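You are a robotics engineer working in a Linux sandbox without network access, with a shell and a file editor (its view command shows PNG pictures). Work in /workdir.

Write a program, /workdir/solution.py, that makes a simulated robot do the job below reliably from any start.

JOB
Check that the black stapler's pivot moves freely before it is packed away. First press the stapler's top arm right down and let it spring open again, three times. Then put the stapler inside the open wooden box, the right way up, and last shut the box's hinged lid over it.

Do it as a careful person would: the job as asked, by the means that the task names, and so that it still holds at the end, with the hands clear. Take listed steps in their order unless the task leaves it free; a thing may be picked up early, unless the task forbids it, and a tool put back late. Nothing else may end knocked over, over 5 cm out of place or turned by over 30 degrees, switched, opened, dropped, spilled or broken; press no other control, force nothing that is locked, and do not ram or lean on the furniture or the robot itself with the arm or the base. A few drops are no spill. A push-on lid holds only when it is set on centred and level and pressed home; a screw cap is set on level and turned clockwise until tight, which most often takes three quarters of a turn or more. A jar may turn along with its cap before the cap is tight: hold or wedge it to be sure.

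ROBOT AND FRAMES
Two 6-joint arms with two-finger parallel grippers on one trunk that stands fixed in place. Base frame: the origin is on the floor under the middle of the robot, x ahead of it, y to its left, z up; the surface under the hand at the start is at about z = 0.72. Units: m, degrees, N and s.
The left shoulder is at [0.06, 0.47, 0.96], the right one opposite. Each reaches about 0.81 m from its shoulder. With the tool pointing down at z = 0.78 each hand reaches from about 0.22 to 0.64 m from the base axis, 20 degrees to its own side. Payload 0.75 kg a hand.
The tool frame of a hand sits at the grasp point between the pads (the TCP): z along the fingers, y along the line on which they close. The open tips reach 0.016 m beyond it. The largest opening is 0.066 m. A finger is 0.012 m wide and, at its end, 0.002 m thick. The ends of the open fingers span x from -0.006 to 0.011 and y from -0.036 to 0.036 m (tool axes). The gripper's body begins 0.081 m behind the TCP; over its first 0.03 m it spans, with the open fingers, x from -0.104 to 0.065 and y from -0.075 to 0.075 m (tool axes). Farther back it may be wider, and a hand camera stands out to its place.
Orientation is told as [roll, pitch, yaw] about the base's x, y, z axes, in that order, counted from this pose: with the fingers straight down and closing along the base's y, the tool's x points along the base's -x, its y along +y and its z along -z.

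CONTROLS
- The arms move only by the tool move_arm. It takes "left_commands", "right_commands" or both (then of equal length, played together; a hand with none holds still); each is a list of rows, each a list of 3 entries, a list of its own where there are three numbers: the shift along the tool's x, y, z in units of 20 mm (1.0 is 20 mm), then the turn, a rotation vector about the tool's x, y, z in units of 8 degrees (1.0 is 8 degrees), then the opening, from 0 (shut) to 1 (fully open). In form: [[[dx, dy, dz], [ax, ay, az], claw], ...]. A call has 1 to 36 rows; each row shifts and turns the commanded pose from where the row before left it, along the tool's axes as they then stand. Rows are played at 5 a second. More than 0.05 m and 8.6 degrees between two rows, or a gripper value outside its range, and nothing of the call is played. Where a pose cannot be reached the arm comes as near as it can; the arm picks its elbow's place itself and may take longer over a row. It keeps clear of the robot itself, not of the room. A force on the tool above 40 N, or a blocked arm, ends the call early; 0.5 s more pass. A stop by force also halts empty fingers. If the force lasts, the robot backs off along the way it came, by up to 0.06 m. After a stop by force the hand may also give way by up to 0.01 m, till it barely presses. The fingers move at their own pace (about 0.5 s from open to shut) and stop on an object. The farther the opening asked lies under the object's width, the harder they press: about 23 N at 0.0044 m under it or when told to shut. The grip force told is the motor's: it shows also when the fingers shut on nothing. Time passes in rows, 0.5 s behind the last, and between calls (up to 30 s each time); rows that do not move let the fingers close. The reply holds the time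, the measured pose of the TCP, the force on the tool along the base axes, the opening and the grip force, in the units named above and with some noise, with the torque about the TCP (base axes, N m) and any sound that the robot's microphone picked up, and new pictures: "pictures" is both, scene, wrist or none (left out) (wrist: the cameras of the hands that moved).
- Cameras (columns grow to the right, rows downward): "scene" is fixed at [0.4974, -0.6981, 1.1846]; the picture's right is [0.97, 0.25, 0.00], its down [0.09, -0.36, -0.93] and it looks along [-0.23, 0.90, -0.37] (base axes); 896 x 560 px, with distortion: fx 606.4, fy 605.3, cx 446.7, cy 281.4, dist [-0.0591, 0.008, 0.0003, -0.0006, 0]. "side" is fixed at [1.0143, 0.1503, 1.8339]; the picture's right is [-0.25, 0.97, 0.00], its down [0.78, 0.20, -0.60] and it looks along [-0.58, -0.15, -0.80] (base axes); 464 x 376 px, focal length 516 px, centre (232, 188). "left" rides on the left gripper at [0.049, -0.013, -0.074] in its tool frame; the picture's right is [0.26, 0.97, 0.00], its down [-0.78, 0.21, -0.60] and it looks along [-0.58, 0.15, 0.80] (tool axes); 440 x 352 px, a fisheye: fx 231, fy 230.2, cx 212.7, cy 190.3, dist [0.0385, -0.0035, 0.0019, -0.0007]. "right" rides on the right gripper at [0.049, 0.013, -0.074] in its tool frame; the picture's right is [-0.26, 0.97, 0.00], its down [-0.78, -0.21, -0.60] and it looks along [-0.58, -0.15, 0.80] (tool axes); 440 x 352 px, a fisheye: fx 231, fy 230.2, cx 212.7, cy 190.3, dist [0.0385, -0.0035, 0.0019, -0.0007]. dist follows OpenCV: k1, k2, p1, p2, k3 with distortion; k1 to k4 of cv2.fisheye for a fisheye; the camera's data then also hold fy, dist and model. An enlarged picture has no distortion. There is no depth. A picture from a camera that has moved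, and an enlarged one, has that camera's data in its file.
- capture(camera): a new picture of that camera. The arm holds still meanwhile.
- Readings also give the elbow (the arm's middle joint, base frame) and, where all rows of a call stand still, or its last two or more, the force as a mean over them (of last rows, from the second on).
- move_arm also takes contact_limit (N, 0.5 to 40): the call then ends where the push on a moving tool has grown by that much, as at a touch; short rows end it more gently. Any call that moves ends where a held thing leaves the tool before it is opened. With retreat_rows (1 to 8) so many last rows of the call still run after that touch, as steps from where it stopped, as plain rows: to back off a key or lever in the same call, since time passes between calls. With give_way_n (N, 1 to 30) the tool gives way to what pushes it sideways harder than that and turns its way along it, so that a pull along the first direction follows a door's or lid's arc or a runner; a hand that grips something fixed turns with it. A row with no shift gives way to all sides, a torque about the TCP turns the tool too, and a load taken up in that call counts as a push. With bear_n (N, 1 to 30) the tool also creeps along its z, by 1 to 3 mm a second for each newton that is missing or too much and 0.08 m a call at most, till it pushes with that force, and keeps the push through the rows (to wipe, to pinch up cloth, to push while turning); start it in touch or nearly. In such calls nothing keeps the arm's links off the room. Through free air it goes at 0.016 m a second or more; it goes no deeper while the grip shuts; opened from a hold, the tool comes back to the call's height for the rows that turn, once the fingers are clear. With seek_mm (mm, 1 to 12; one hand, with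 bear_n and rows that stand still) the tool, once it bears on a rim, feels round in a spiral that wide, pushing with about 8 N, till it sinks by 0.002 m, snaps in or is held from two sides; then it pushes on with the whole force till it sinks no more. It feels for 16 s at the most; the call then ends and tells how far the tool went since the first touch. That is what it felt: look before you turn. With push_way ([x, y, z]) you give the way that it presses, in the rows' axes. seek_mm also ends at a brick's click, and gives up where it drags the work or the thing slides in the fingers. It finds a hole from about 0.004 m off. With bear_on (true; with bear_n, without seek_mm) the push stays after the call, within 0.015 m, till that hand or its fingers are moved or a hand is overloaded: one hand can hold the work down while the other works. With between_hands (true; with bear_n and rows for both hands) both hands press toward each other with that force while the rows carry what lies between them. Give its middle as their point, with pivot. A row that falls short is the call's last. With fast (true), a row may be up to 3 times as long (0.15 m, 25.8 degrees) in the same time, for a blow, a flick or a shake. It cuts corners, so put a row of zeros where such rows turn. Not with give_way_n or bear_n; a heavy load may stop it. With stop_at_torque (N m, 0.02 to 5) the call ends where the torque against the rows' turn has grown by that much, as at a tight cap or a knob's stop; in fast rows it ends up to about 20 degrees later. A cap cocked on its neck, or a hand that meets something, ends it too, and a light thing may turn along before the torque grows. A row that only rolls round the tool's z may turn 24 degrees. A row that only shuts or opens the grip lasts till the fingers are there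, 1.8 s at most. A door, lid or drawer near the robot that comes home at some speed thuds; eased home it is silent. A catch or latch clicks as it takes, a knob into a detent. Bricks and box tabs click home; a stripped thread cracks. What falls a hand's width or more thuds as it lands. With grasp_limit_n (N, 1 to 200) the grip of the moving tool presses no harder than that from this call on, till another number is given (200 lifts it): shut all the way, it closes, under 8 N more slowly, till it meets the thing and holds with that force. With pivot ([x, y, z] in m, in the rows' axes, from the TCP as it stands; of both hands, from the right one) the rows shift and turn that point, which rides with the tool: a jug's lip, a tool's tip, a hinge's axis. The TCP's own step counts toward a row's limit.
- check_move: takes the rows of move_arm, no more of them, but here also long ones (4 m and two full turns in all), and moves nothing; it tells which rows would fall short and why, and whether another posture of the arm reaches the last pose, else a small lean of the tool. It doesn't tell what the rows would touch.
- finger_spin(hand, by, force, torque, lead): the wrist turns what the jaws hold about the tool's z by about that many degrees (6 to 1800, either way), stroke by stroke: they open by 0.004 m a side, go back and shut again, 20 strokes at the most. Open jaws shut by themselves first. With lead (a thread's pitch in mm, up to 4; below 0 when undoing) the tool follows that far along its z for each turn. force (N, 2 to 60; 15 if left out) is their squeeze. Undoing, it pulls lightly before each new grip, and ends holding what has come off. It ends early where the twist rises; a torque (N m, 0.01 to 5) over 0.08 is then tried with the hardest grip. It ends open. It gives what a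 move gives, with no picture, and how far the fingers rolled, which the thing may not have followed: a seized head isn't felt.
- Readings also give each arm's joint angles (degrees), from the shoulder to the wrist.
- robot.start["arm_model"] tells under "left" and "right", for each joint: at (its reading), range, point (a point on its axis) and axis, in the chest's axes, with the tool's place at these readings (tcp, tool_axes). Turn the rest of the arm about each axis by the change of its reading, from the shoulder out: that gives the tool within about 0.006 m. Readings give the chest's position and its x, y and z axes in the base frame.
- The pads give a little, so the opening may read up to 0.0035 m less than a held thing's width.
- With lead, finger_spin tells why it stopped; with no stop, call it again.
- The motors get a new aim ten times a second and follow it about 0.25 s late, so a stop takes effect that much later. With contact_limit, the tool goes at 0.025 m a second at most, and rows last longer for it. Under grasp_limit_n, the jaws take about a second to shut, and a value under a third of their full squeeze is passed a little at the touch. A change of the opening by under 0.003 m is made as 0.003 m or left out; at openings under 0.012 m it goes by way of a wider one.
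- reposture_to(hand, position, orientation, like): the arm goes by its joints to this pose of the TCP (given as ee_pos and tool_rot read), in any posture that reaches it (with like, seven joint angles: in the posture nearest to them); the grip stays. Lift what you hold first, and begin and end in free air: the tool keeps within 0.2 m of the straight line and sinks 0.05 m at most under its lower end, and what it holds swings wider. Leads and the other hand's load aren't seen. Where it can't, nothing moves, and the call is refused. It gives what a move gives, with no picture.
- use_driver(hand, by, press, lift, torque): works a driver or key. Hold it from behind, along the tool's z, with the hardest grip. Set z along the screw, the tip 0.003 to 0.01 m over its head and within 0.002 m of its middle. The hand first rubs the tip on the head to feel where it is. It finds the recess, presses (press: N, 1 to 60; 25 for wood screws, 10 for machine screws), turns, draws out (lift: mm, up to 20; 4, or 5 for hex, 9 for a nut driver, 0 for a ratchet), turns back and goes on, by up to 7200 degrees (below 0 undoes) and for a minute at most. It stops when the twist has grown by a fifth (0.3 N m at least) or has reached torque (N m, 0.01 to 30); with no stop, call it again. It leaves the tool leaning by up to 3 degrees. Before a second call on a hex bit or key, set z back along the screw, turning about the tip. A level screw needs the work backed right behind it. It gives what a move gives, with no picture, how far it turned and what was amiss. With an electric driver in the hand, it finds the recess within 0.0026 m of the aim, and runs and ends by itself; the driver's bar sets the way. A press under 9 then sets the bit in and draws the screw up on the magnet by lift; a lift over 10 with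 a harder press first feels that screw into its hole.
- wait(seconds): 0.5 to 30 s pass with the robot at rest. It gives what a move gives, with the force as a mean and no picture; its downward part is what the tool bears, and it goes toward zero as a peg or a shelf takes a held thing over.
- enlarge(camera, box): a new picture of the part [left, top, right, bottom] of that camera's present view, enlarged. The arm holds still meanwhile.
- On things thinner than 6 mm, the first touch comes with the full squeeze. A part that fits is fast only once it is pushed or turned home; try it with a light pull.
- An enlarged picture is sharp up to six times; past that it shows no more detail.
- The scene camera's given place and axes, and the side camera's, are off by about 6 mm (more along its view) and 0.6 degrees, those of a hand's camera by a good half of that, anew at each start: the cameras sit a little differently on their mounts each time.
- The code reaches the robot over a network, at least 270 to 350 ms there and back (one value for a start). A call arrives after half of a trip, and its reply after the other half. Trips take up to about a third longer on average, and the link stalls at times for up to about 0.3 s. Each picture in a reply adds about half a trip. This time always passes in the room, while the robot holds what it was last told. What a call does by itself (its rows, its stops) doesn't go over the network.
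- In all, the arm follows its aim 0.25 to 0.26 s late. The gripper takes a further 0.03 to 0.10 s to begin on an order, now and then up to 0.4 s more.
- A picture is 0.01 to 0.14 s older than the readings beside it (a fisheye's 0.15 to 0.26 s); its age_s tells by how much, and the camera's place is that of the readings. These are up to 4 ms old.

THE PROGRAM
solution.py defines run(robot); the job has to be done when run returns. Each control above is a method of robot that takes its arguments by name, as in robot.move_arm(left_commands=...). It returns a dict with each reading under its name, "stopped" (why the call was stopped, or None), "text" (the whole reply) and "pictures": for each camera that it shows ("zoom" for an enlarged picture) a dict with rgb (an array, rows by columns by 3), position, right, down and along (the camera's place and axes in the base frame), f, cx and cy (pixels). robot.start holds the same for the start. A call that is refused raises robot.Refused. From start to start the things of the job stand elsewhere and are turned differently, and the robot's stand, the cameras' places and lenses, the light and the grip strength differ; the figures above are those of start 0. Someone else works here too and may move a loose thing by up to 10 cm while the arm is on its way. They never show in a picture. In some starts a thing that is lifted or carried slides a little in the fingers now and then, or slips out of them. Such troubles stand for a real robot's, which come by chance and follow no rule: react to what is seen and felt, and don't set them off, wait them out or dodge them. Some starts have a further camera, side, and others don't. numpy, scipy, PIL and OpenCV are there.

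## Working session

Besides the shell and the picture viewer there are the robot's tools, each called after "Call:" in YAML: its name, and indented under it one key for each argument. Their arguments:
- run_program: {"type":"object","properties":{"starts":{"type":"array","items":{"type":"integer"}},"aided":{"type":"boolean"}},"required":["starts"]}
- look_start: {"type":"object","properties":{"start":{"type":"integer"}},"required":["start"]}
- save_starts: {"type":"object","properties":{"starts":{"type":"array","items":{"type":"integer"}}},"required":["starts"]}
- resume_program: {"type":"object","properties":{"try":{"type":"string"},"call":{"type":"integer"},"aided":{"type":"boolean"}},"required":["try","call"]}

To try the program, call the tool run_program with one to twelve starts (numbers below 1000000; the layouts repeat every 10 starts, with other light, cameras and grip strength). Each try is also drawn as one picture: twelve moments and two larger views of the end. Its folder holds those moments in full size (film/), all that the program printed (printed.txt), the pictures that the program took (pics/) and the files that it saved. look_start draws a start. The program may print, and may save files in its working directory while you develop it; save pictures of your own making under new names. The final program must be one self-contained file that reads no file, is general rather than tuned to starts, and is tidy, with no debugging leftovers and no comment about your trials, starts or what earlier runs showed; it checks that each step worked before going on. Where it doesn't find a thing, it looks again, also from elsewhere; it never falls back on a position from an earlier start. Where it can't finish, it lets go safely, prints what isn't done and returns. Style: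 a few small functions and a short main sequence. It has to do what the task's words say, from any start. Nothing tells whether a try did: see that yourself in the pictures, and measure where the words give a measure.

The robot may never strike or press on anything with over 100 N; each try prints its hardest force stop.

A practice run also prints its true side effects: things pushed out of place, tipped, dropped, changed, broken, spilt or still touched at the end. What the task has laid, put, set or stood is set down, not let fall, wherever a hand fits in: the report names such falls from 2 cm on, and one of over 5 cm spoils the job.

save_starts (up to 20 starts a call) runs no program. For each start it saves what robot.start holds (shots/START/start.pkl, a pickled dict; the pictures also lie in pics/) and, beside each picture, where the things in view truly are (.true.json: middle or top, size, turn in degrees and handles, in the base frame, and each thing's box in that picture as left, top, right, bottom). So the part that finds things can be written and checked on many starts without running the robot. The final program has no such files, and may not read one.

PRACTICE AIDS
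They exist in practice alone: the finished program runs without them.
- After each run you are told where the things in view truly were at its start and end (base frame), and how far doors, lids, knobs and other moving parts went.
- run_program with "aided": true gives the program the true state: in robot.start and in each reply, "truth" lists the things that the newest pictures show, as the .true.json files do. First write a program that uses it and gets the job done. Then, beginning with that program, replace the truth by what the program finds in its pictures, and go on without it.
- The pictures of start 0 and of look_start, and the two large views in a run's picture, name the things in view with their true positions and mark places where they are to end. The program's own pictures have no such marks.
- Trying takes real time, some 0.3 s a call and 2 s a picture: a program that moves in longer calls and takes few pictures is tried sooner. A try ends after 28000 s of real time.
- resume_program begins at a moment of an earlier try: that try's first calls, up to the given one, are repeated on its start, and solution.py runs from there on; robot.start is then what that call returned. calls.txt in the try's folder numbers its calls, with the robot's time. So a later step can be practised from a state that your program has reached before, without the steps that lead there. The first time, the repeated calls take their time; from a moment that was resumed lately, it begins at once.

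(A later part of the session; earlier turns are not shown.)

View /workdir/m_scene0.png

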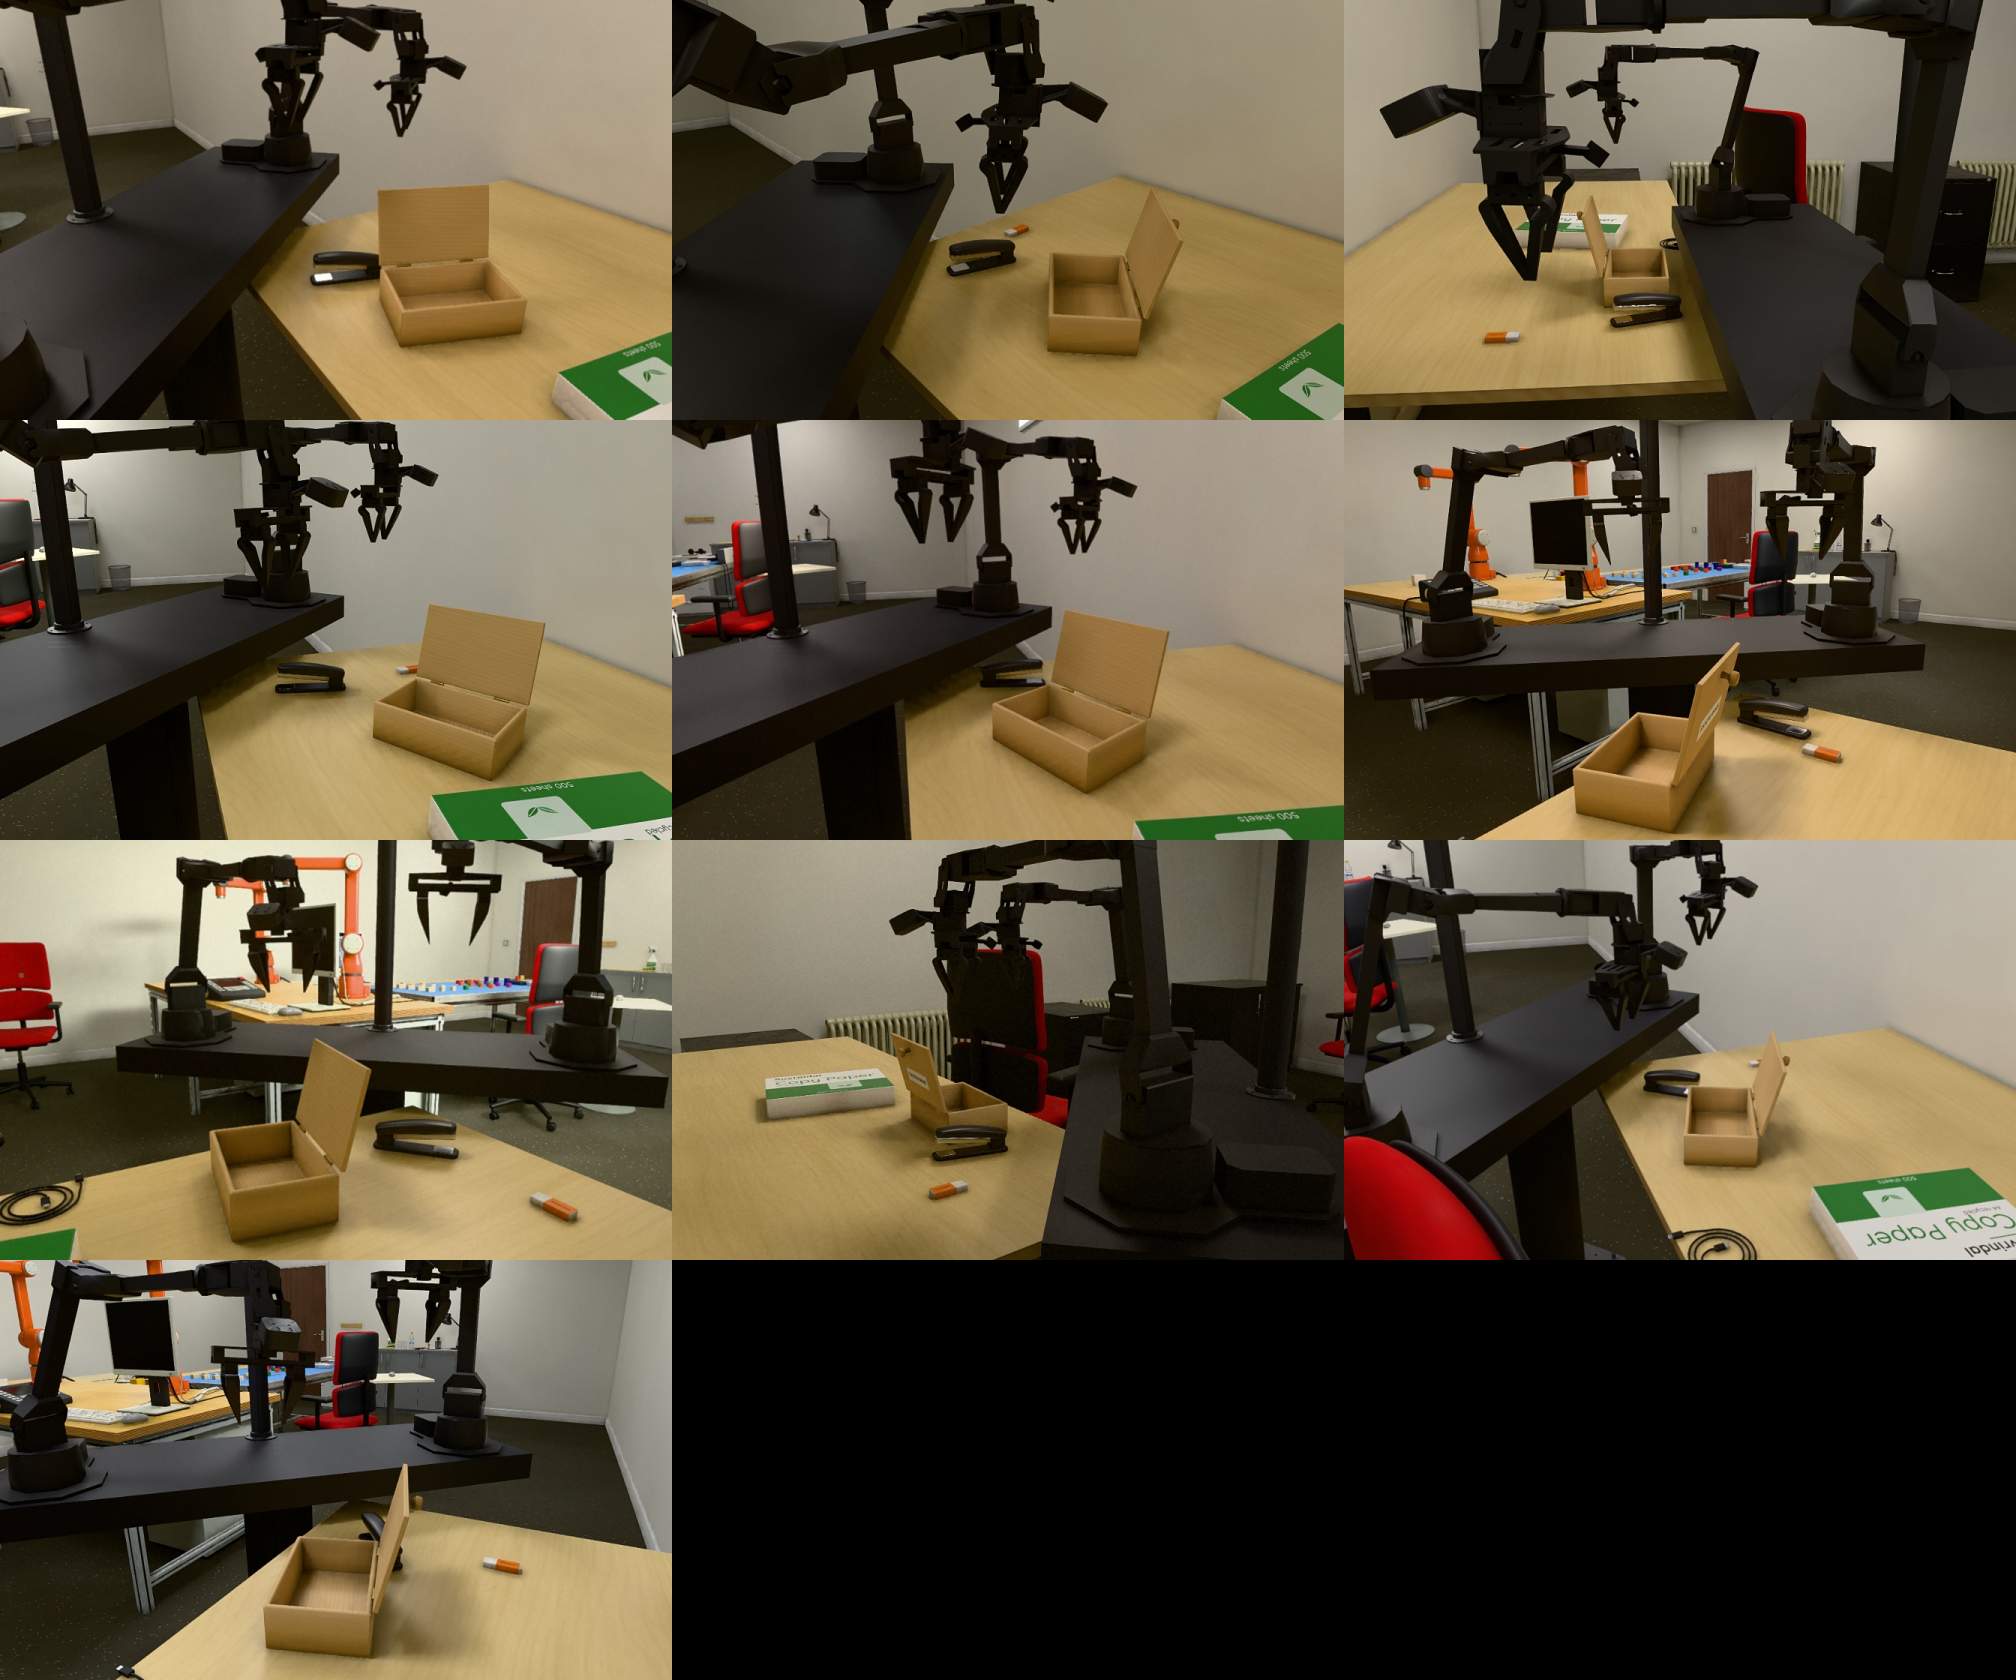

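View /workdir/m_side0.png

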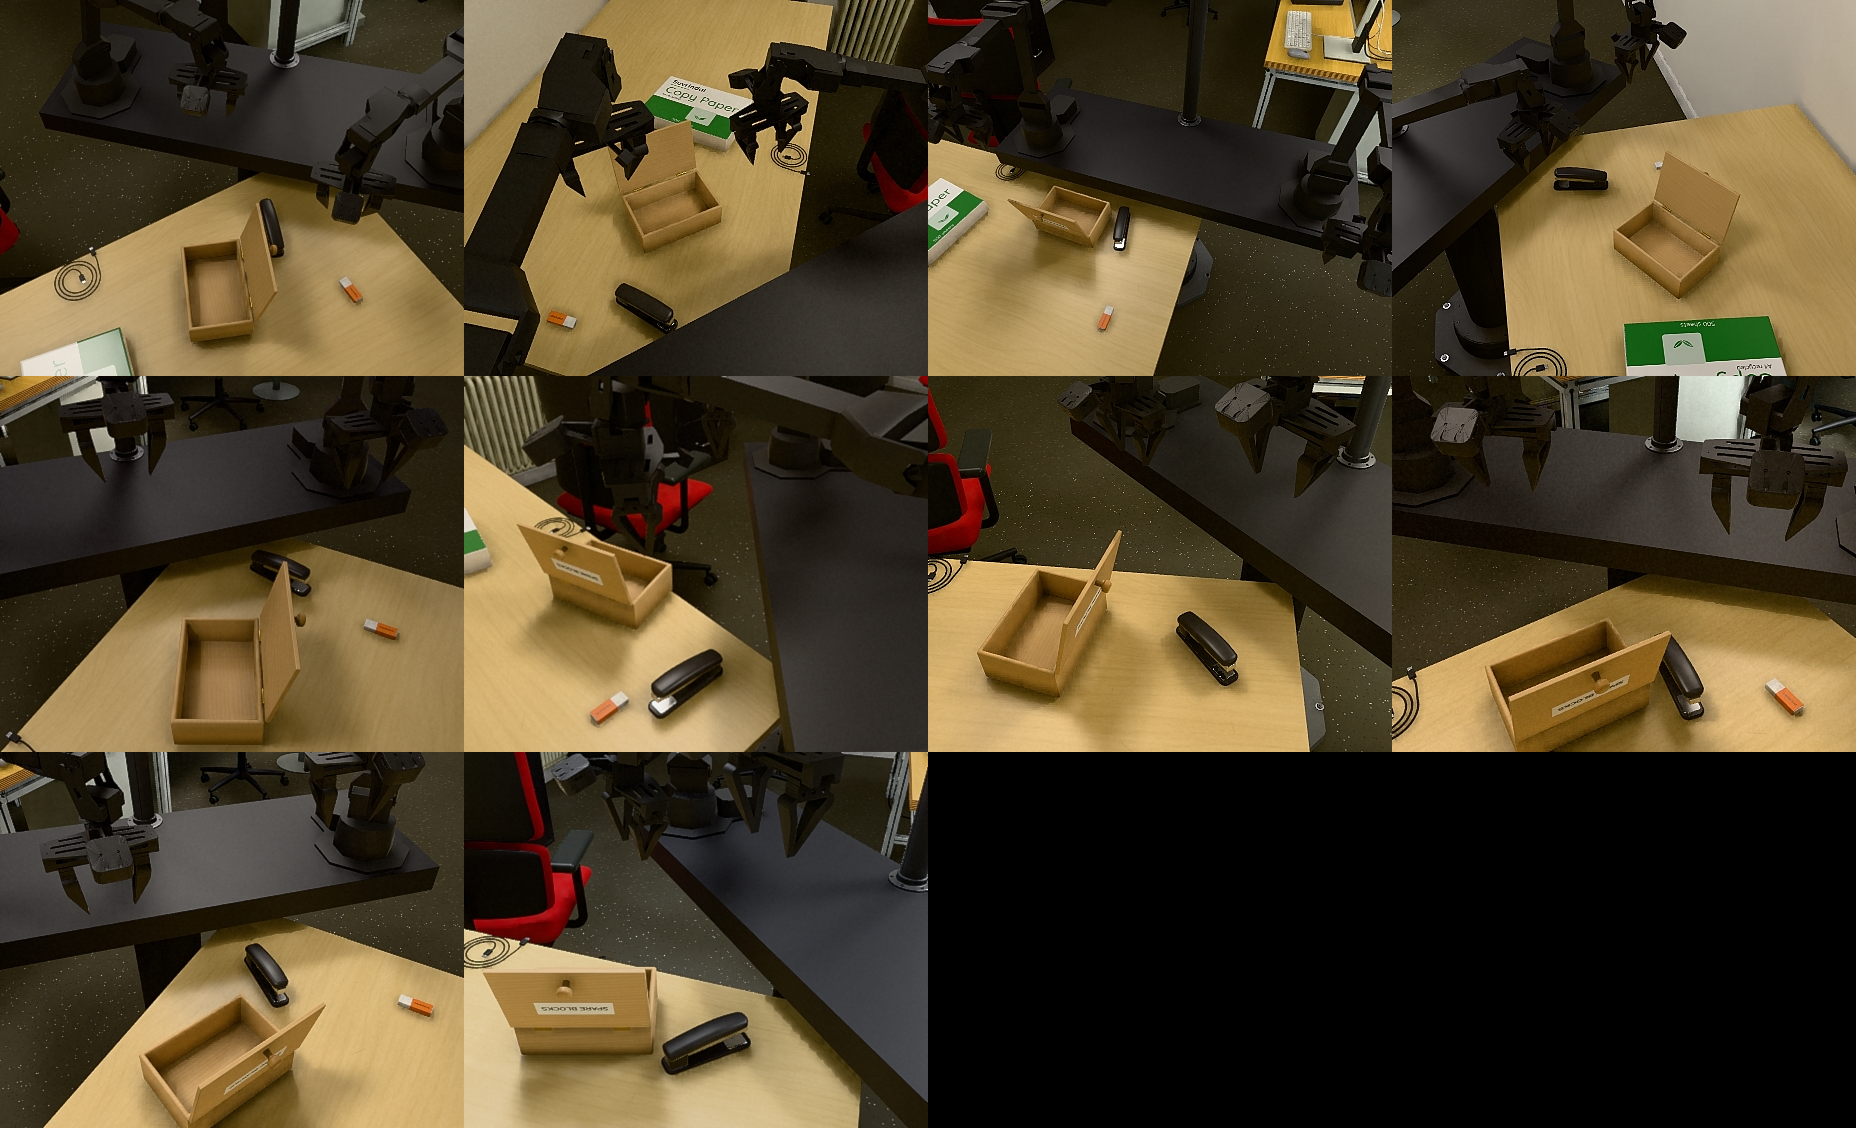

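View /workdir/m_scene1.png

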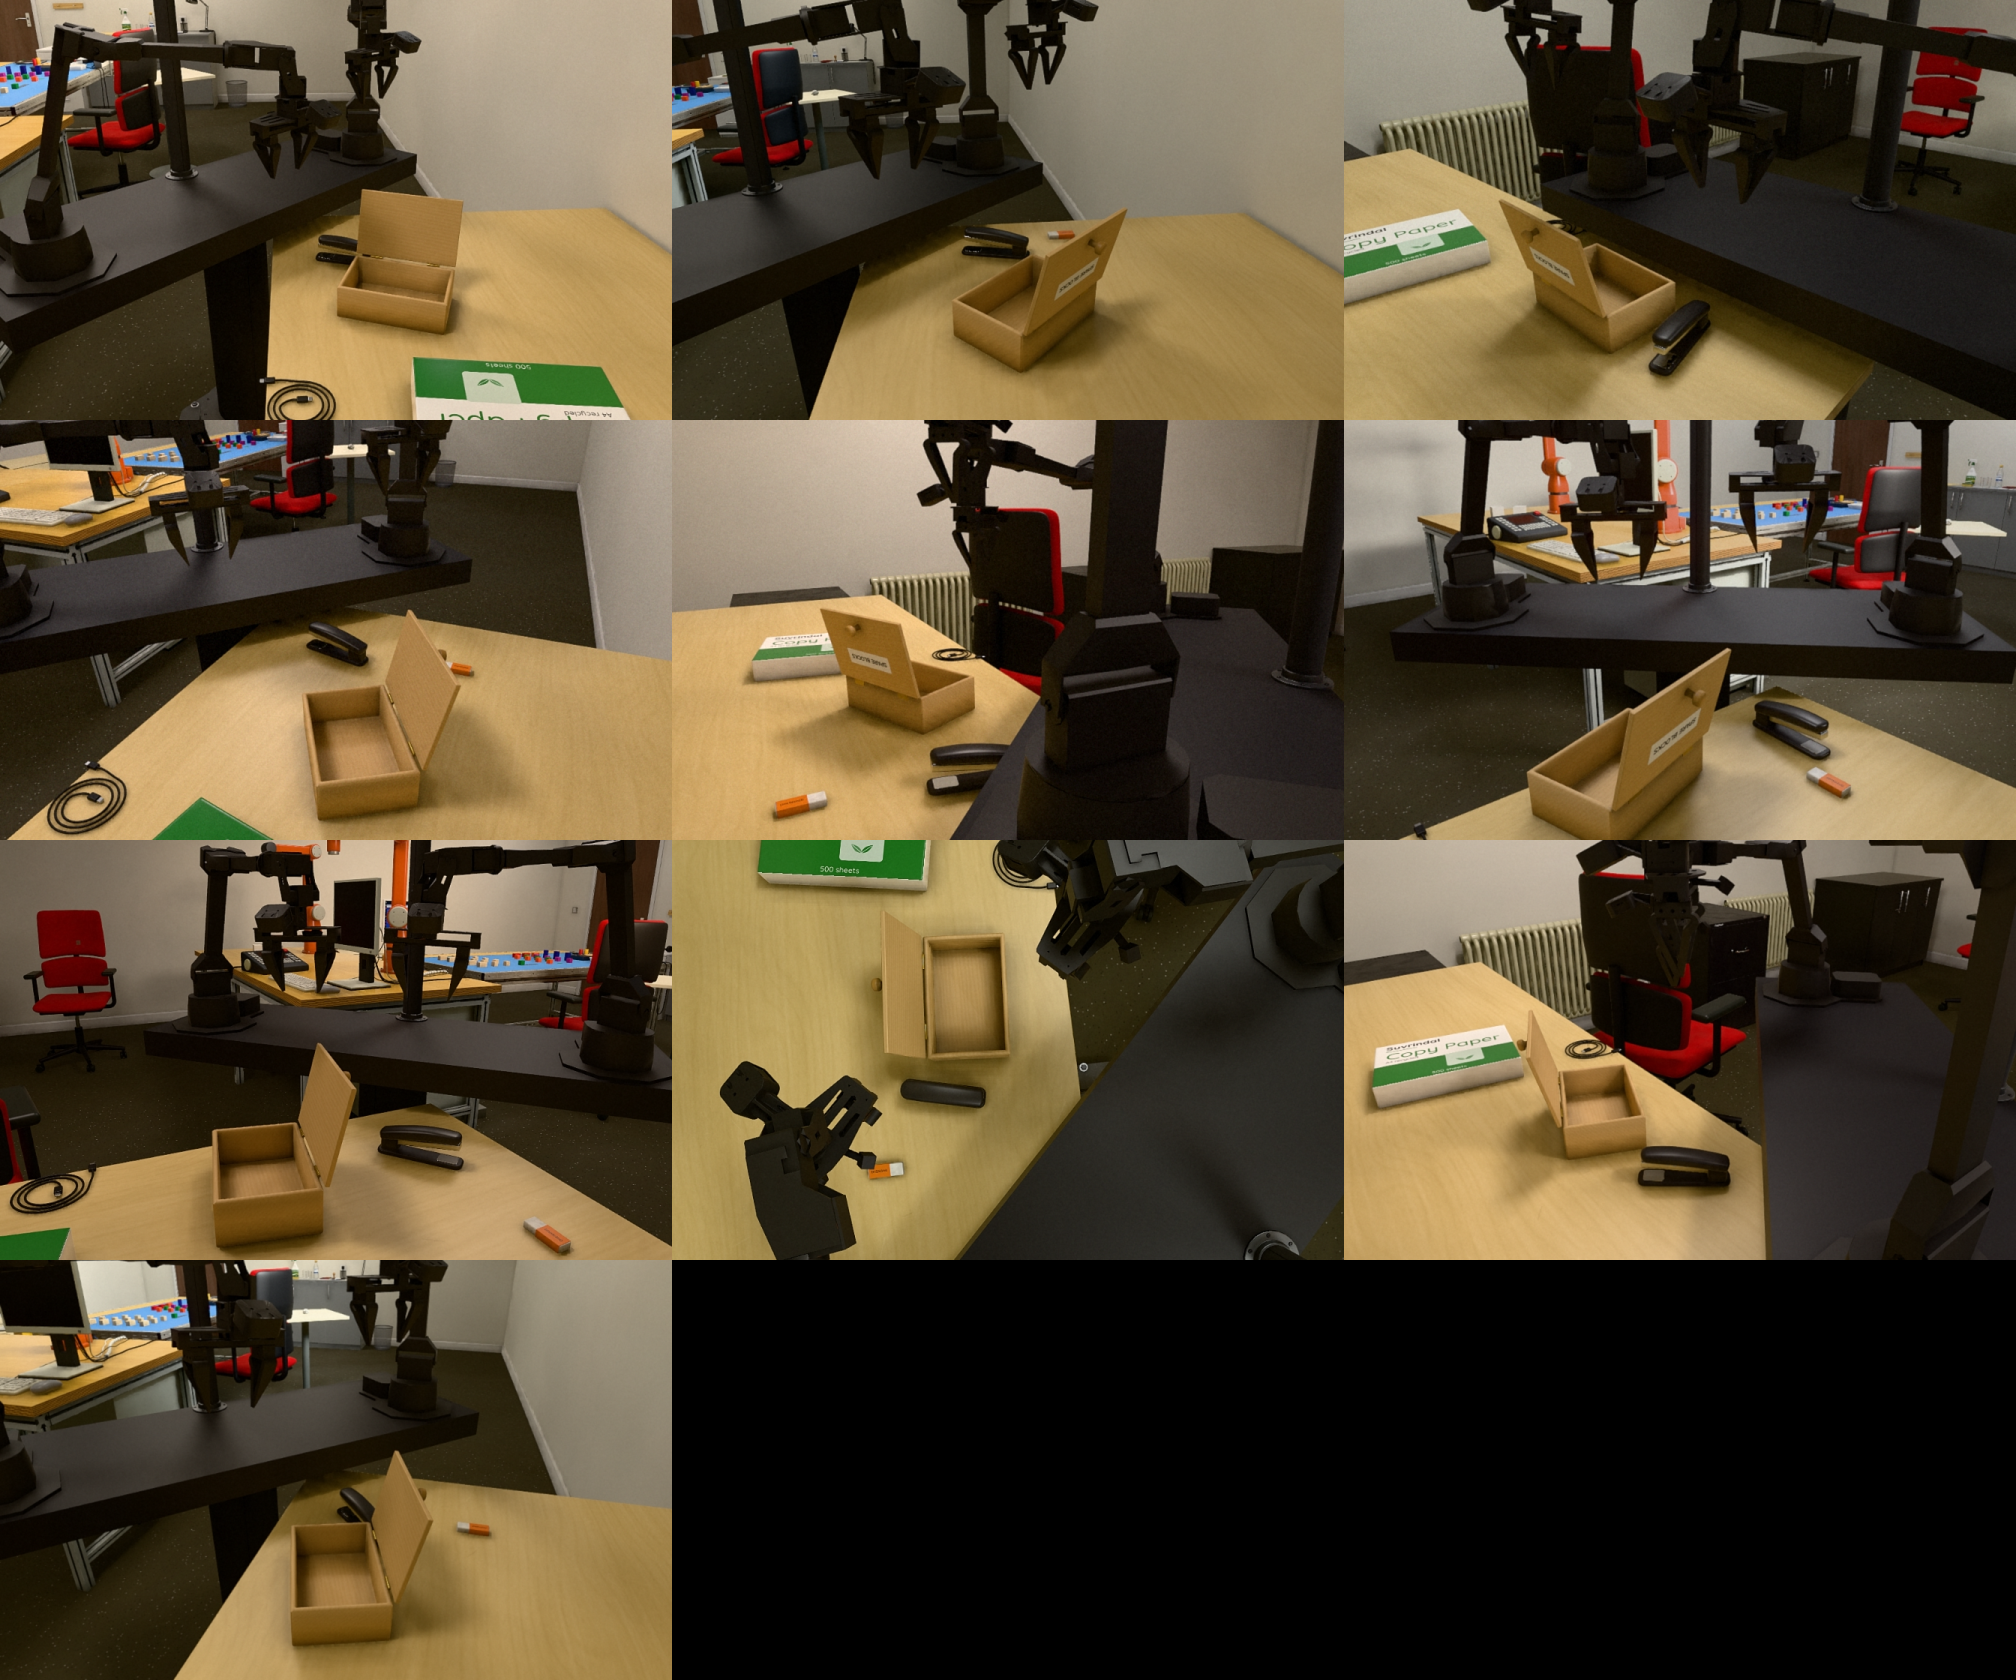

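View /workdir/m_right0.png

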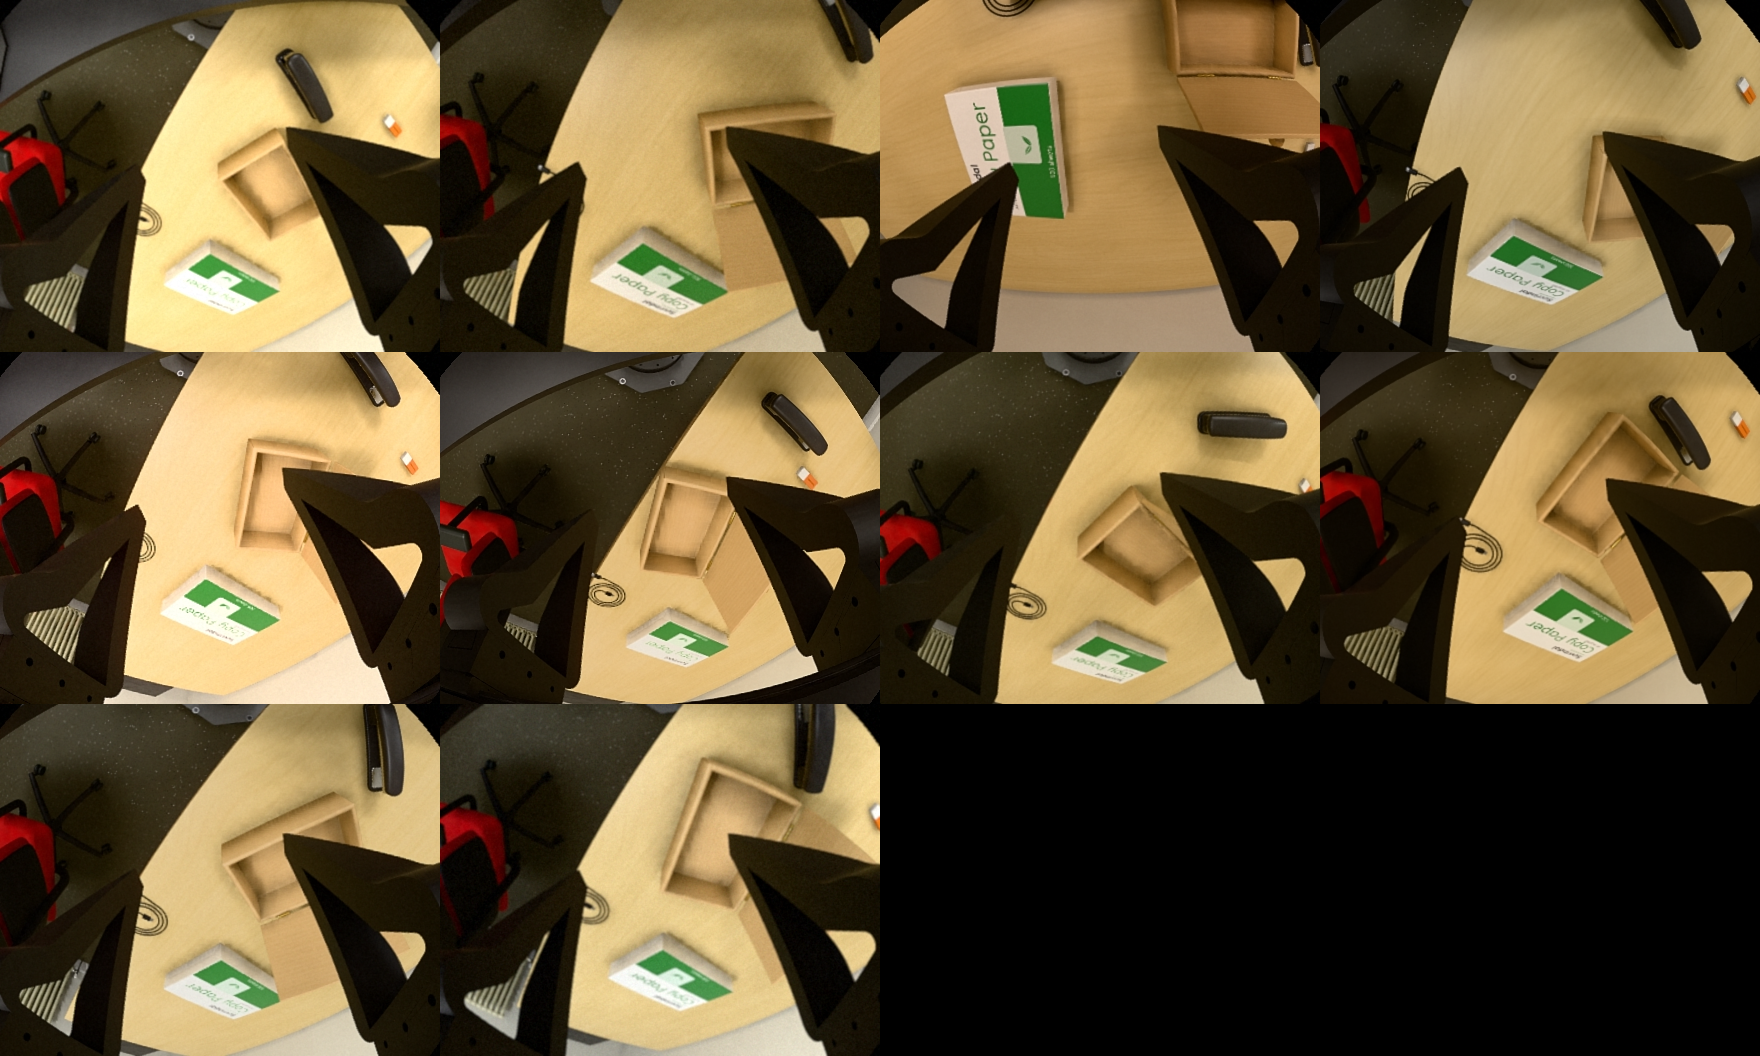

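```bash
mkdir -p /workdir/dev && cd /workdir && cat > dev/base.py <<'E'
import numpy as np, cv2, pickle, json, time
from scipy.spatial.transform import Rotation as Rot
np.set_printoptions(precision=4, suppress=True, linewidth=200)
DOWN = np.diag([-1.0, 1.0, -1.0])
def rot_of(rpy): return Rot.from_euler('xyz', rpy, degrees=True).as_matrix() @ DOWN
def rpy_of(R): return Rot.from_matrix(R @ DOWN).as_euler('xyz', degrees=True)
LOG=[]
def keep(tag, r, **k):
    LOG.append((tag, {a:b for a,b in r.items()}, k))
def dump():
    pickle.dump(LOG, open('log.pkl','wb'))
def thing(r, name):
    t=r.get('truth')
    if isinstance(t,dict): t=t.get('things',t)
    for x in t or []:
        if x['name']==name and 'centre' in x: return x
class Arm:
    def __init__(s, robot, side):
        s.robot=robot; s.side=side; s.r=robot.start
        s.p,s.R=s.pose(); s.claw=1.0
    def pose(s): return np.array(s.r[s.side+'_ee_pos']), rot_of(s.r[s.side+'_tool_rot'])
    def rows(s,p,R,claw,step,turn=7.5):
        w=Rot.from_matrix(s.R.T@R).as_rotvec()
        n=int(max(1,np.ceil(np.linalg.norm(p-s.p)/step),np.ceil(np.degrees(np.linalg.norm(w))/turn)))
        out=[]; d=(p-s.p)/n; Rk=s.R
        for i in range(n):
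            out.append([list(map(float,Rk.T@d/0.02)),list(map(float,np.degrees(w/n)/8)),float(claw)])
            Rk=Rk@Rot.from_rotvec(w/n).as_matrix()
        return out
    def go(s,p=None,R=None,claw=None,step=0.03,hold=0,tag='',**k):
        p=s.p if p is None else np.array(p,float); R=s.R if R is None else R; claw=s.claw if claw is None else claw
        rows=s.rows(p,R,claw,step)+[[[0,0,0],[0,0,0],float(claw)]]*hold
        for i in range(0,len(rows),36):
            s.r=s.robot.move_arm(**{s.side+'_commands':rows[i:i+36]},**k)
        s.p,s.R,s.claw=p,R,claw
        s.show(tag); keep(tag,s.r,cmd=(p,R),side=s.side)
        return s.r
    def show(s,tag):
        r=s.r; q=s.side
        print(f"{tag} t={r['clock']:.1f} cmd",s.p,rpy_of(s.R).round(1),'err',((np.array(r[q+'_ee_pos'])-s.p)*1000).round(1),r[q+'_tool_rot'],'F',r[q+'_ft_force'],'w',r[q+'_grip_width'],r[q+'_grasp_force'],r['stopped'] or '')
E
cat > dev/e1.py <<'E'
def run(robot):
    print(robot.start['truth'])
    a=Arm(robot,'left')
    keep('start',robot.start)
    r=robot.enlarge(camera='scene',box=[480,360,630,454]); keep('zs',r); print(r['text']); print({k:v for k,v in r['pictures']['zoom'].items() if k!='rgb'})
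    r=robot.enlarge(camera='side',box=[235,225,325,315]); keep('zside',r)
    r=robot.enlarge(camera='scene',box=[250,250,560,550]); keep('zb',r)
    print(robot.check_move(left_commands=[[[0,0,5],[0,0,0],1]])['text'])
    print(robot.check_move(left_commands=[[[-30,0,5],[0,0,0],1]]))
    R=rot_of([0,0,84-180])
    c=np.array([0.362,0.129+0.02,0.92])
    a.go([0.36,0.2,1.0],R,tag='up')
    r=a.go(c,R,tag='hover',pictures='both'); print(r['text'])
    for i in range(3): a.go(hold=1,tag='still')
    r=robot.enlarge(camera='scene',box=[400,100,700,460]); keep('zg',r)
    a.go(c-[0,0,.05],R,tag='h2',pictures='wrist',hold=2)
    r=robot.enlarge(camera='left',box=[120,20,320,200]); keep('zw',r); print({k:v for k,v in r['pictures']['zoom'].items() if k!='rgb'})
    a.go([0.366,0.175,0.83],R,claw=0.15,tag='h3',pictures='wrist',hold=2)
    for i in range(16):
        r=a.go(a.p-[0,0,0.005],tag='dn',hold=2,pictures='wrist' if i%3==0 else 'none')
        t=thing(r,'stapler arm'); print('    arm',t and t['now'])
        if r['stopped']: print(r['text']); break
    r=robot.enlarge(camera='scene',box=[480,340,630,454]); keep('zs2',r); print(r.get('truth'))
    a.go(a.p+[0,0,0.08],tag='up',hold=2,pictures='both')
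    dump()
E
cat dev/base.py dev/e1.py > solution.py
```

```text
(no output)
```

Call:
run_program:
  starts: [6]
  aided: true

```text
start 6: the program ran to its end; ended at 43 s after 31 calls; force stops 1, the hardest at 41 N; side effects: none; picture: runs/002_start6/film.png
truly, at the start (base frame, m): stapler arm middle [0.362, 0.127, 0.761], turned to -0.0 degrees (shut 0.0, open 9.0); stapler middle [0.362, 0.129, 0.736], turned -96.0 degrees; block box top [0.561, -0.072, 0.726], turned -57.0 degrees; block box lid middle [0.511, 0.005, 0.858], turned to 104.0 degrees (shut 0.0, open 104.0); block box middle [0.561, -0.072, 0.754], turned -57.0 degrees
truly, at the end (base frame, m): stapler arm middle [0.363, 0.126, 0.761], turned to -0.0 degrees (shut 0.0, open 9.0); stapler middle [0.363, 0.127, 0.736], turned -96.0 degrees; block box top [0.561, -0.072, 0.726], turned -57.0 degrees; block box lid middle [0.511, 0.005, 0.858], turned to 104.0 degrees (shut 0.0, open 104.0); eraser middle [0.522, 0.327, 0.726], turned -135.0 degrees; block box middle [0.561, -0.072, 0.754], turned -57.0 degrees
truly, parts that move: stapler arm turns from 0 (shut) to 9 (open) degrees: -0 at the start, -0 to 9 on the way, -0 at the end; block box lid turns from 0 (shut) to 104 (open) degrees: 104 at the start, 104 to 104 on the way, 104 at the end
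0. -96.] err [ 5.1 -1.3 19.5] [0.8, -0.5, -96.0] F [-6.2, 7.6, 31.6] w 0.011 5.2 
    arm 9.0
dn t=40.1 cmd [0.366 0.175 0.755] [  0.   0. -96.] err [ 6.6 -1.9 24.5] [1.0, -0.7, -96.1] F [-2.1, 1.3, 2.5] w 0.0144 0.0 stopped in row 3 (left hand): the force on the tool passed its limit at 41 N (the readings are from after the stop); the commanded pose is now the measured one
    arm 9.0
clock: 40.1
left_ee_pos: [0.3726, 0.1731, 0.7795]
left_tool_rot: [1.0, -0.7, -96.1]
left_ft_force: [-2.1, 1.3, 2.5]
left_mean force: [-10.68, 13.72, 35.62]
left_wrist_torque: [-0.26, -0.36, -0.07]
left_grip_width: 0.0144
left_grasp_force: 0.0
left_joint angles: [43.5, 31.6, 0.0, 101.6, -0.1, 45.6, -52.5]
left_elbow: [0.211, 0.3268, 1.1839]
right_ee_pos: [0.333, -0.1209, 1.0041]
right_tool_rot: [-0.6, 0.5, 0.1]
right_ft_force: [0.8, 0.9, -0.2]
right_mean force: [0.05, 1.51, 0.61]
right_wrist_torque: [-0.03, 0.0, 0.0]
right_grip_width: 0.066
right_grasp_force: 0.2
right_joint angles: [52.0, 17.4, 0.0, 77.2, 0.0, 86.1, 51.9]
right_elbow: [0.1501, -0.354, 1.2279]
left joints allow a turn about the tool's z of: [120.0, -220.0]
chest position: [-0.0003, -0.0001, 0.9601]
chest axes: [[1.0, -0.0001, 0.0001], [0.0001, 1.0, 0.0], [-0.0001, 0.0, 1.0]]
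stops so far: 1, the hardest at 41 N
stopped in row 3 (left hand): the force on the tool passed its limit at 41 N (the readings are from after the stop); the commanded pose is now the measured one
[{'name': 'stapler arm', 'centre': [0.363, 0.128, 0.752], 'handles': [[0.368, 0.171, 0.76]], 'moves': 'turns', 'axis': [-0.99, 0.11, 0.0], 'pivot': [0.357, 0.069, 0.744], 'now': 9.0, 'shut_open': [0.0, 9.0]}, {'name': 'stapler', 'centre': [0.363, 0.127, 0.736], 'size': [0.15, 0.038, 0.032], 'yaw': -96.0, 'tilt': 0, 'foot_top_z': [0.72, 0.752]}, {'name': 'block box', 'top': [0.561, -0.072, 0.726], 'size': [0.124, 0.194], 'yaw': -57.0}, {'name': 'block box lid', 'centre': [0.511, 0.005, 0.858], 'handles': [[0.493, 0.033, 0.899]], 'moves': 'turns', 'axis': [-0.84, -0.54, 0.0], 'pivot': [0.523, -0.013, 0.788], 'now': 104.0, 'shut_open': [0.0, 104.0]}, {'name': 'eraser', 'centre': [0.522, 0.327, 0.726], 'size': [0.062, 0.022, 0.012], 'yaw': -135.0, 'tilt': 0, 'foot_top_z': [0.72, 0.732]}, {'name': 'block box', 'centre': [0.561, -0.072, 0.754], 'size': [0.14, 0.21, 0.068], 'yaw': -57.0, 'tilt': 0, 'foot_top_z': [0.72, 0.788]}]
up t=42.7 cmd [0.366 0.175 0.835] [  0.   0. -96.] err [ 1.6  2.4 12.5] [-0.4, 0.2, -96.2] F [-0.2, -0.4, -9.1] w 0.0101 0.1
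```

```bash
cd /workdir; ls runs/002_start6 runs/002_start6/pics; tail -n +2 runs/002_start6/printed.txt | cut -c1-260 | grep -v -E '^(right_|chest|left_(elbow|wrist|grasp))' | head -110
```

```text
runs/002_start6:
calls.txt
film
film.png
log.pkl
pics
printed.txt
solution.py

runs/002_start6/pics:
000_left.json
000_left.png
000_right.json
000_right.png
000_scene.json
000_scene.png
000_side.json
000_side.png
001_zoom.json
001_zoom.png
002_zoom.json
002_zoom.png
003_zoom.json
003_zoom.png
008_left.json
008_left.png
008_scene.json
008_scene.png
012_zoom.json
012_zoom.png
013_left.json
013_left.png
015_zoom.json
015_zoom.png
016_left.json
016_left.png
017_left.json
017_left.png
021_left.json
021_left.png
025_left.json
025_left.png
028_left.json
028_left.png
032_left.json
032_left.png
036_zoom.json
036_zoom.png
037_left.json
037_left.png
037_scene.json
037_scene.png
5.89 times; it has an f, cx and cy of its own
{'position': array([1.168 , 0.1571, 1.0729]), 'right': array([-0.2178,  0.976 ,  0.    ]), 'down': array([ 0.2017,  0.045 , -0.9784]), 'along': array([-0.9549, -0.2131, -0.2067]), 'f': 3758.6, 'cx': -195.1, 'cy': -464.2, 'age_s': 0.086}
every row is in reach
{'stopped': None, 'text': 'left hand would fall short: row 1 (row 1: the arm is stretched; short by 0.421 m and 0.0 degrees; no clear posture reaches the last pose from here)', 'left hand would fall short': 'row 1 (row 1: the arm is stretched; short by 0.421 m
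up t=5.8 cmd [0.36 0.2  1.  ] [  0.   0. -96.] err [ 0.1 -0.3  6.4] [0.4, -0.5, -95.8] F [0.2, -0.5, 6.4] w 0.066 0.1 
hover t=7.6 cmd [0.362 0.149 0.92 ] [  0.   0. -96.] err [0.1 2.9 3.6] [-0.2, -0.1, -95.9] F [-7.9, 8.9, -0.1] w 0.066 0.1 
clock: 7.6
left_ee_pos: [0.3621, 0.1519, 0.9236]
left_tool_rot: [-0.2, -0.1, -95.9]
left_ft_force: [-7.9, 8.9, -0.1]
left_grip_width: 0.066
left_joint angles: [46.4, 19.5, 0.0, 89.9, 0.2, 70.7, -49.6]
left joints allow a turn about the tool's z of: [120.0, -220.0]
still t=9.2 cmd [0.362 0.149 0.92 ] [  0.   0. -96.] err [0.6 2.4 2.7] [-0.2, -0.1, -95.9] F [-8.1, 9.2, 1.1] w 0.066 0.0 
still t=10.5 cmd [0.362 0.149 0.92 ] [  0.   0. -96.] err [0.7 2.1 2.8] [-0.1, -0.1, -95.9] F [-7.3, 7.6, 0.9] w 0.066 0.0 
still t=11.8 cmd [0.362 0.149 0.92 ] [  0.   0. -96.] err [0.8 1.9 2.8] [-0.1, -0.2, -95.9] F [-7.4, 6.7, 1.0] w 0.066 0.1 
h2 t=14.1 cmd [0.362 0.149 0.87 ] [  0.   0. -96.] err [ 1.8 -1.2  6.7] [0.5, -0.5, -95.9] F [0.9, -1.9, 6.0] w 0.066 0.1 
{'position': array([0.3548, 0.1984, 0.9511]), 'right': array([0.9878, 0.1559, 0.0053]), 'down': array([ 0.121 , -0.7868,  0.6052]), 'along': array([ 0.0986, -0.5971, -0.7961]), 'f': 393.3, 'cx': 201.1, 'cy': 400.9, 'age_s': 0.212}
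h3 t=16.5 cmd [0.366 0.175 0.83 ] [  0.   0. -96.] err [ 1.7 -2.5  6.4] [0.4, -0.3, -96.0] F [2.1, -2.1, 6.8] w 0.0096 0.0 
dn t=18.2 cmd [0.366 0.175 0.825] [  0.   0. -96.] err [ 2.3 -2.9  6.2] [0.4, -0.3, -96.0] F [1.1, -0.7, 6.5] w 0.0096 0.1 
    arm -0.0
dn t=19.9 cmd [0.366 0.175 0.82 ] [  0.   0. -96.] err [ 2.3 -2.7  6.9] [0.4, -0.3, -96.0] F [1.6, -1.4, 6.2] w 0.0096 0.1 
    arm -0.0
dn t=21.4 cmd [0.366 0.175 0.815] [  0.   0. -96.] err [ 2.2 -2.8  6.9] [0.3, -0.3, -96.0] F [1.4, -2.5, 5.1] w 0.0096 0.1 
    arm -0.0
dn t=22.9 cmd [0.366 0.175 0.81 ] [  0.   0. -96.] err [ 2.7 -3.   6. ] [0.4, -0.3, -96.0] F [1.4, -1.4, 6.8] w 0.0096 0.1 
    arm -0.0
dn t=24.5 cmd [0.366 0.175 0.805] [  0.   0. -96.] err [ 2.4 -2.9  6.6] [0.3, -0.3, -96.0] F [0.8, -1.4, 5.8] w 0.0096 0.0 
    arm -0.0
dn t=26.1 cmd [0.366 0.175 0.8  ] [  0.   0. -96.] err [ 2.6 -2.9  6. ] [0.4, -0.3, -96.0] F [1.7, -2.8, 4.6] w 0.0096 0.1 
    arm -0.0
dn t=27.6 cmd [0.366 0.175 0.795] [  0.   0. -96.] err [ 2.7 -2.9  6.8] [0.4, -0.3, -96.0] F [2.9, -1.4, 6.0] w 0.0096 0.1 
    arm -0.0
dn t=29.3 cmd [0.366 0.175 0.79 ] [  0.   0. -96.] err [ 2.7 -2.7  6.2] [0.3, -0.3, -96.0] F [0.5, -1.6, 6.1] w 0.0096 0.0 
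    arm -0.0
dn t=30.8 cmd [0.366 0.175 0.785] [  0.   0. -96.] err [ 3.  -2.4  7.3] [0.4, -0.4, -95.9] F [1.7, -1.4, 7.5] w 0.0096 0.0 
    arm 1.3
dn t=32.3 cmd [0.366 0.175 0.78 ] [  0.   0. -96.] err [ 3.  -2.   8.6] [0.4, -0.4, -95.9] F [1.4, -0.1, 8.1] w 0.0096 0.1 
    arm 3.7
dn t=34.0 cmd [0.366 0.175 0.775] [  0.   0. -96.] err [ 3.4 -1.1  8.2] [0.3, -0.2, -95.9] F [0.1, 0.9, 10.2] w 0.0096 0.6 
    arm 7.1
dn t=35.5 cmd [0.366 0.175 0.77 ] [  0.   0. -96.] err [ 3.7 -0.5  9.8] [0.3, -0.2, -95.9] F [-1.9, 5.1, 14.3] w 0.0101 1.5 
    arm 9.0
dn t=37.0 cmd [0.366 0.175 0.765] [  0.   0. -96.] err [ 4.5 -0.8 14.3] [0.5, -0.3, -95.9] F [-2.6, 6.9, 24.2] w 0.0106 3.3 
    arm 9.0
dn t=38.7 cmd [0.366 0.175 0.76 ] [  0.   0. -96.] err [ 5.1 -1.3 19.5] [0.8, -0.5, -96.0] F [-6.2, 7.6, 31.6] w 0.011 5.2 
    arm 9.0
dn t=40.1 cmd [0.366 0.175 0.755] [  0.   0. -96.] err [ 6.6 -1.9 24.5] [1.0, -0.7, -96.1] F [-2.1, 1.3, 2.5] w 0.0144 0.0 stopped in row 3 (left hand): the force on the tool passed its limit at 41 N (the readings are from after the stop); the commanded pose i
    arm 9.0
clock: 40.1
left_ee_pos: [0.3726, 0.1731, 0.7795]
left_tool_rot: [1.0, -0.7, -96.1]
left_ft_force: [-2.1, 1.3, 2.5]
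left_mean force: [-10.68, 13.72, 35.62]
left_grip_width: 0.0144
left_joint angles: [43.5, 31.6, 0.0, 101.6, -0.1, 45.6, -52.5]
left joints allow a turn about the tool's z of: [120.0, -220.0]
stops so far: 1, the hardest at 41 N
stopped in row 3 (left hand): the force on the tool passed its limit at 41 N (the readings are from after the stop); the commanded pose is now the measured one
[{'name': 'stapler arm', 'centre': [0.363, 0.128, 0.752], 'handles': [[0.368, 0.171, 0.76]], 'moves': 'turns', 'axis': [-0.99, 0.11, 0.0], 'pivot': [0.357, 0.069, 0.744], 'now': 9.0, 'shut_open': [0.0, 9.0]}, {'name': 'stapler', 'centre': [0.363, 0.127, 0.736]
up t=42.7 cmd [0.366 0.175 0.835] [  0.   0. -96.] err [ 1.6  2.4 12.5] [-0.4, 0.2, -96.2] F [-0.2, -0.4, -9.1] w 0.0101 0.1 
```

```bash
cd /workdir; cat > dev/mont.py <<'E'
import sys, cv2, numpy as np
def mont(ims, out, cols=3, h=400, gamma=1.0):
    L=[]
    for i in ims:
        if isinstance(i,str): i=cv2.imread(i)
        i=cv2.resize(i,(int(i.shape[1]*h/i.shape[0]),h),interpolation=cv2.INTER_AREA if i.shape[0]>h else cv2.INTER_CUBIC)
        if gamma!=1: i=(255*(i/255.)**gamma).astype(np.uint8)
        L.append(i)
    rows=[np.hstack(L[i:i+cols]) for i in range(0,len(L),cols)]
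    W=max(r.shape[1] for r in rows)
    cv2.imwrite(out,np.vstack([np.pad(r,((0,0),(0,W-r.shape[1]),(0,0))) for r in rows]))
if __name__=='__main__':
    mont(sys.argv[4:],'/workdir/m.png',int(sys.argv[1]),int(sys.argv[2]),float(sys.argv[3]))
E
P=runs/002_start6/pics; python3 dev/mont.py 3 420 0.7 $P/001_zoom.png $P/002_zoom.png $P/003_zoom.png $P/036_zoom.png $P/012_zoom.png $P/015_zoom.png $P/008_left.png $P/013_left.png $P/028_left.png
```

```text
(no output)
```

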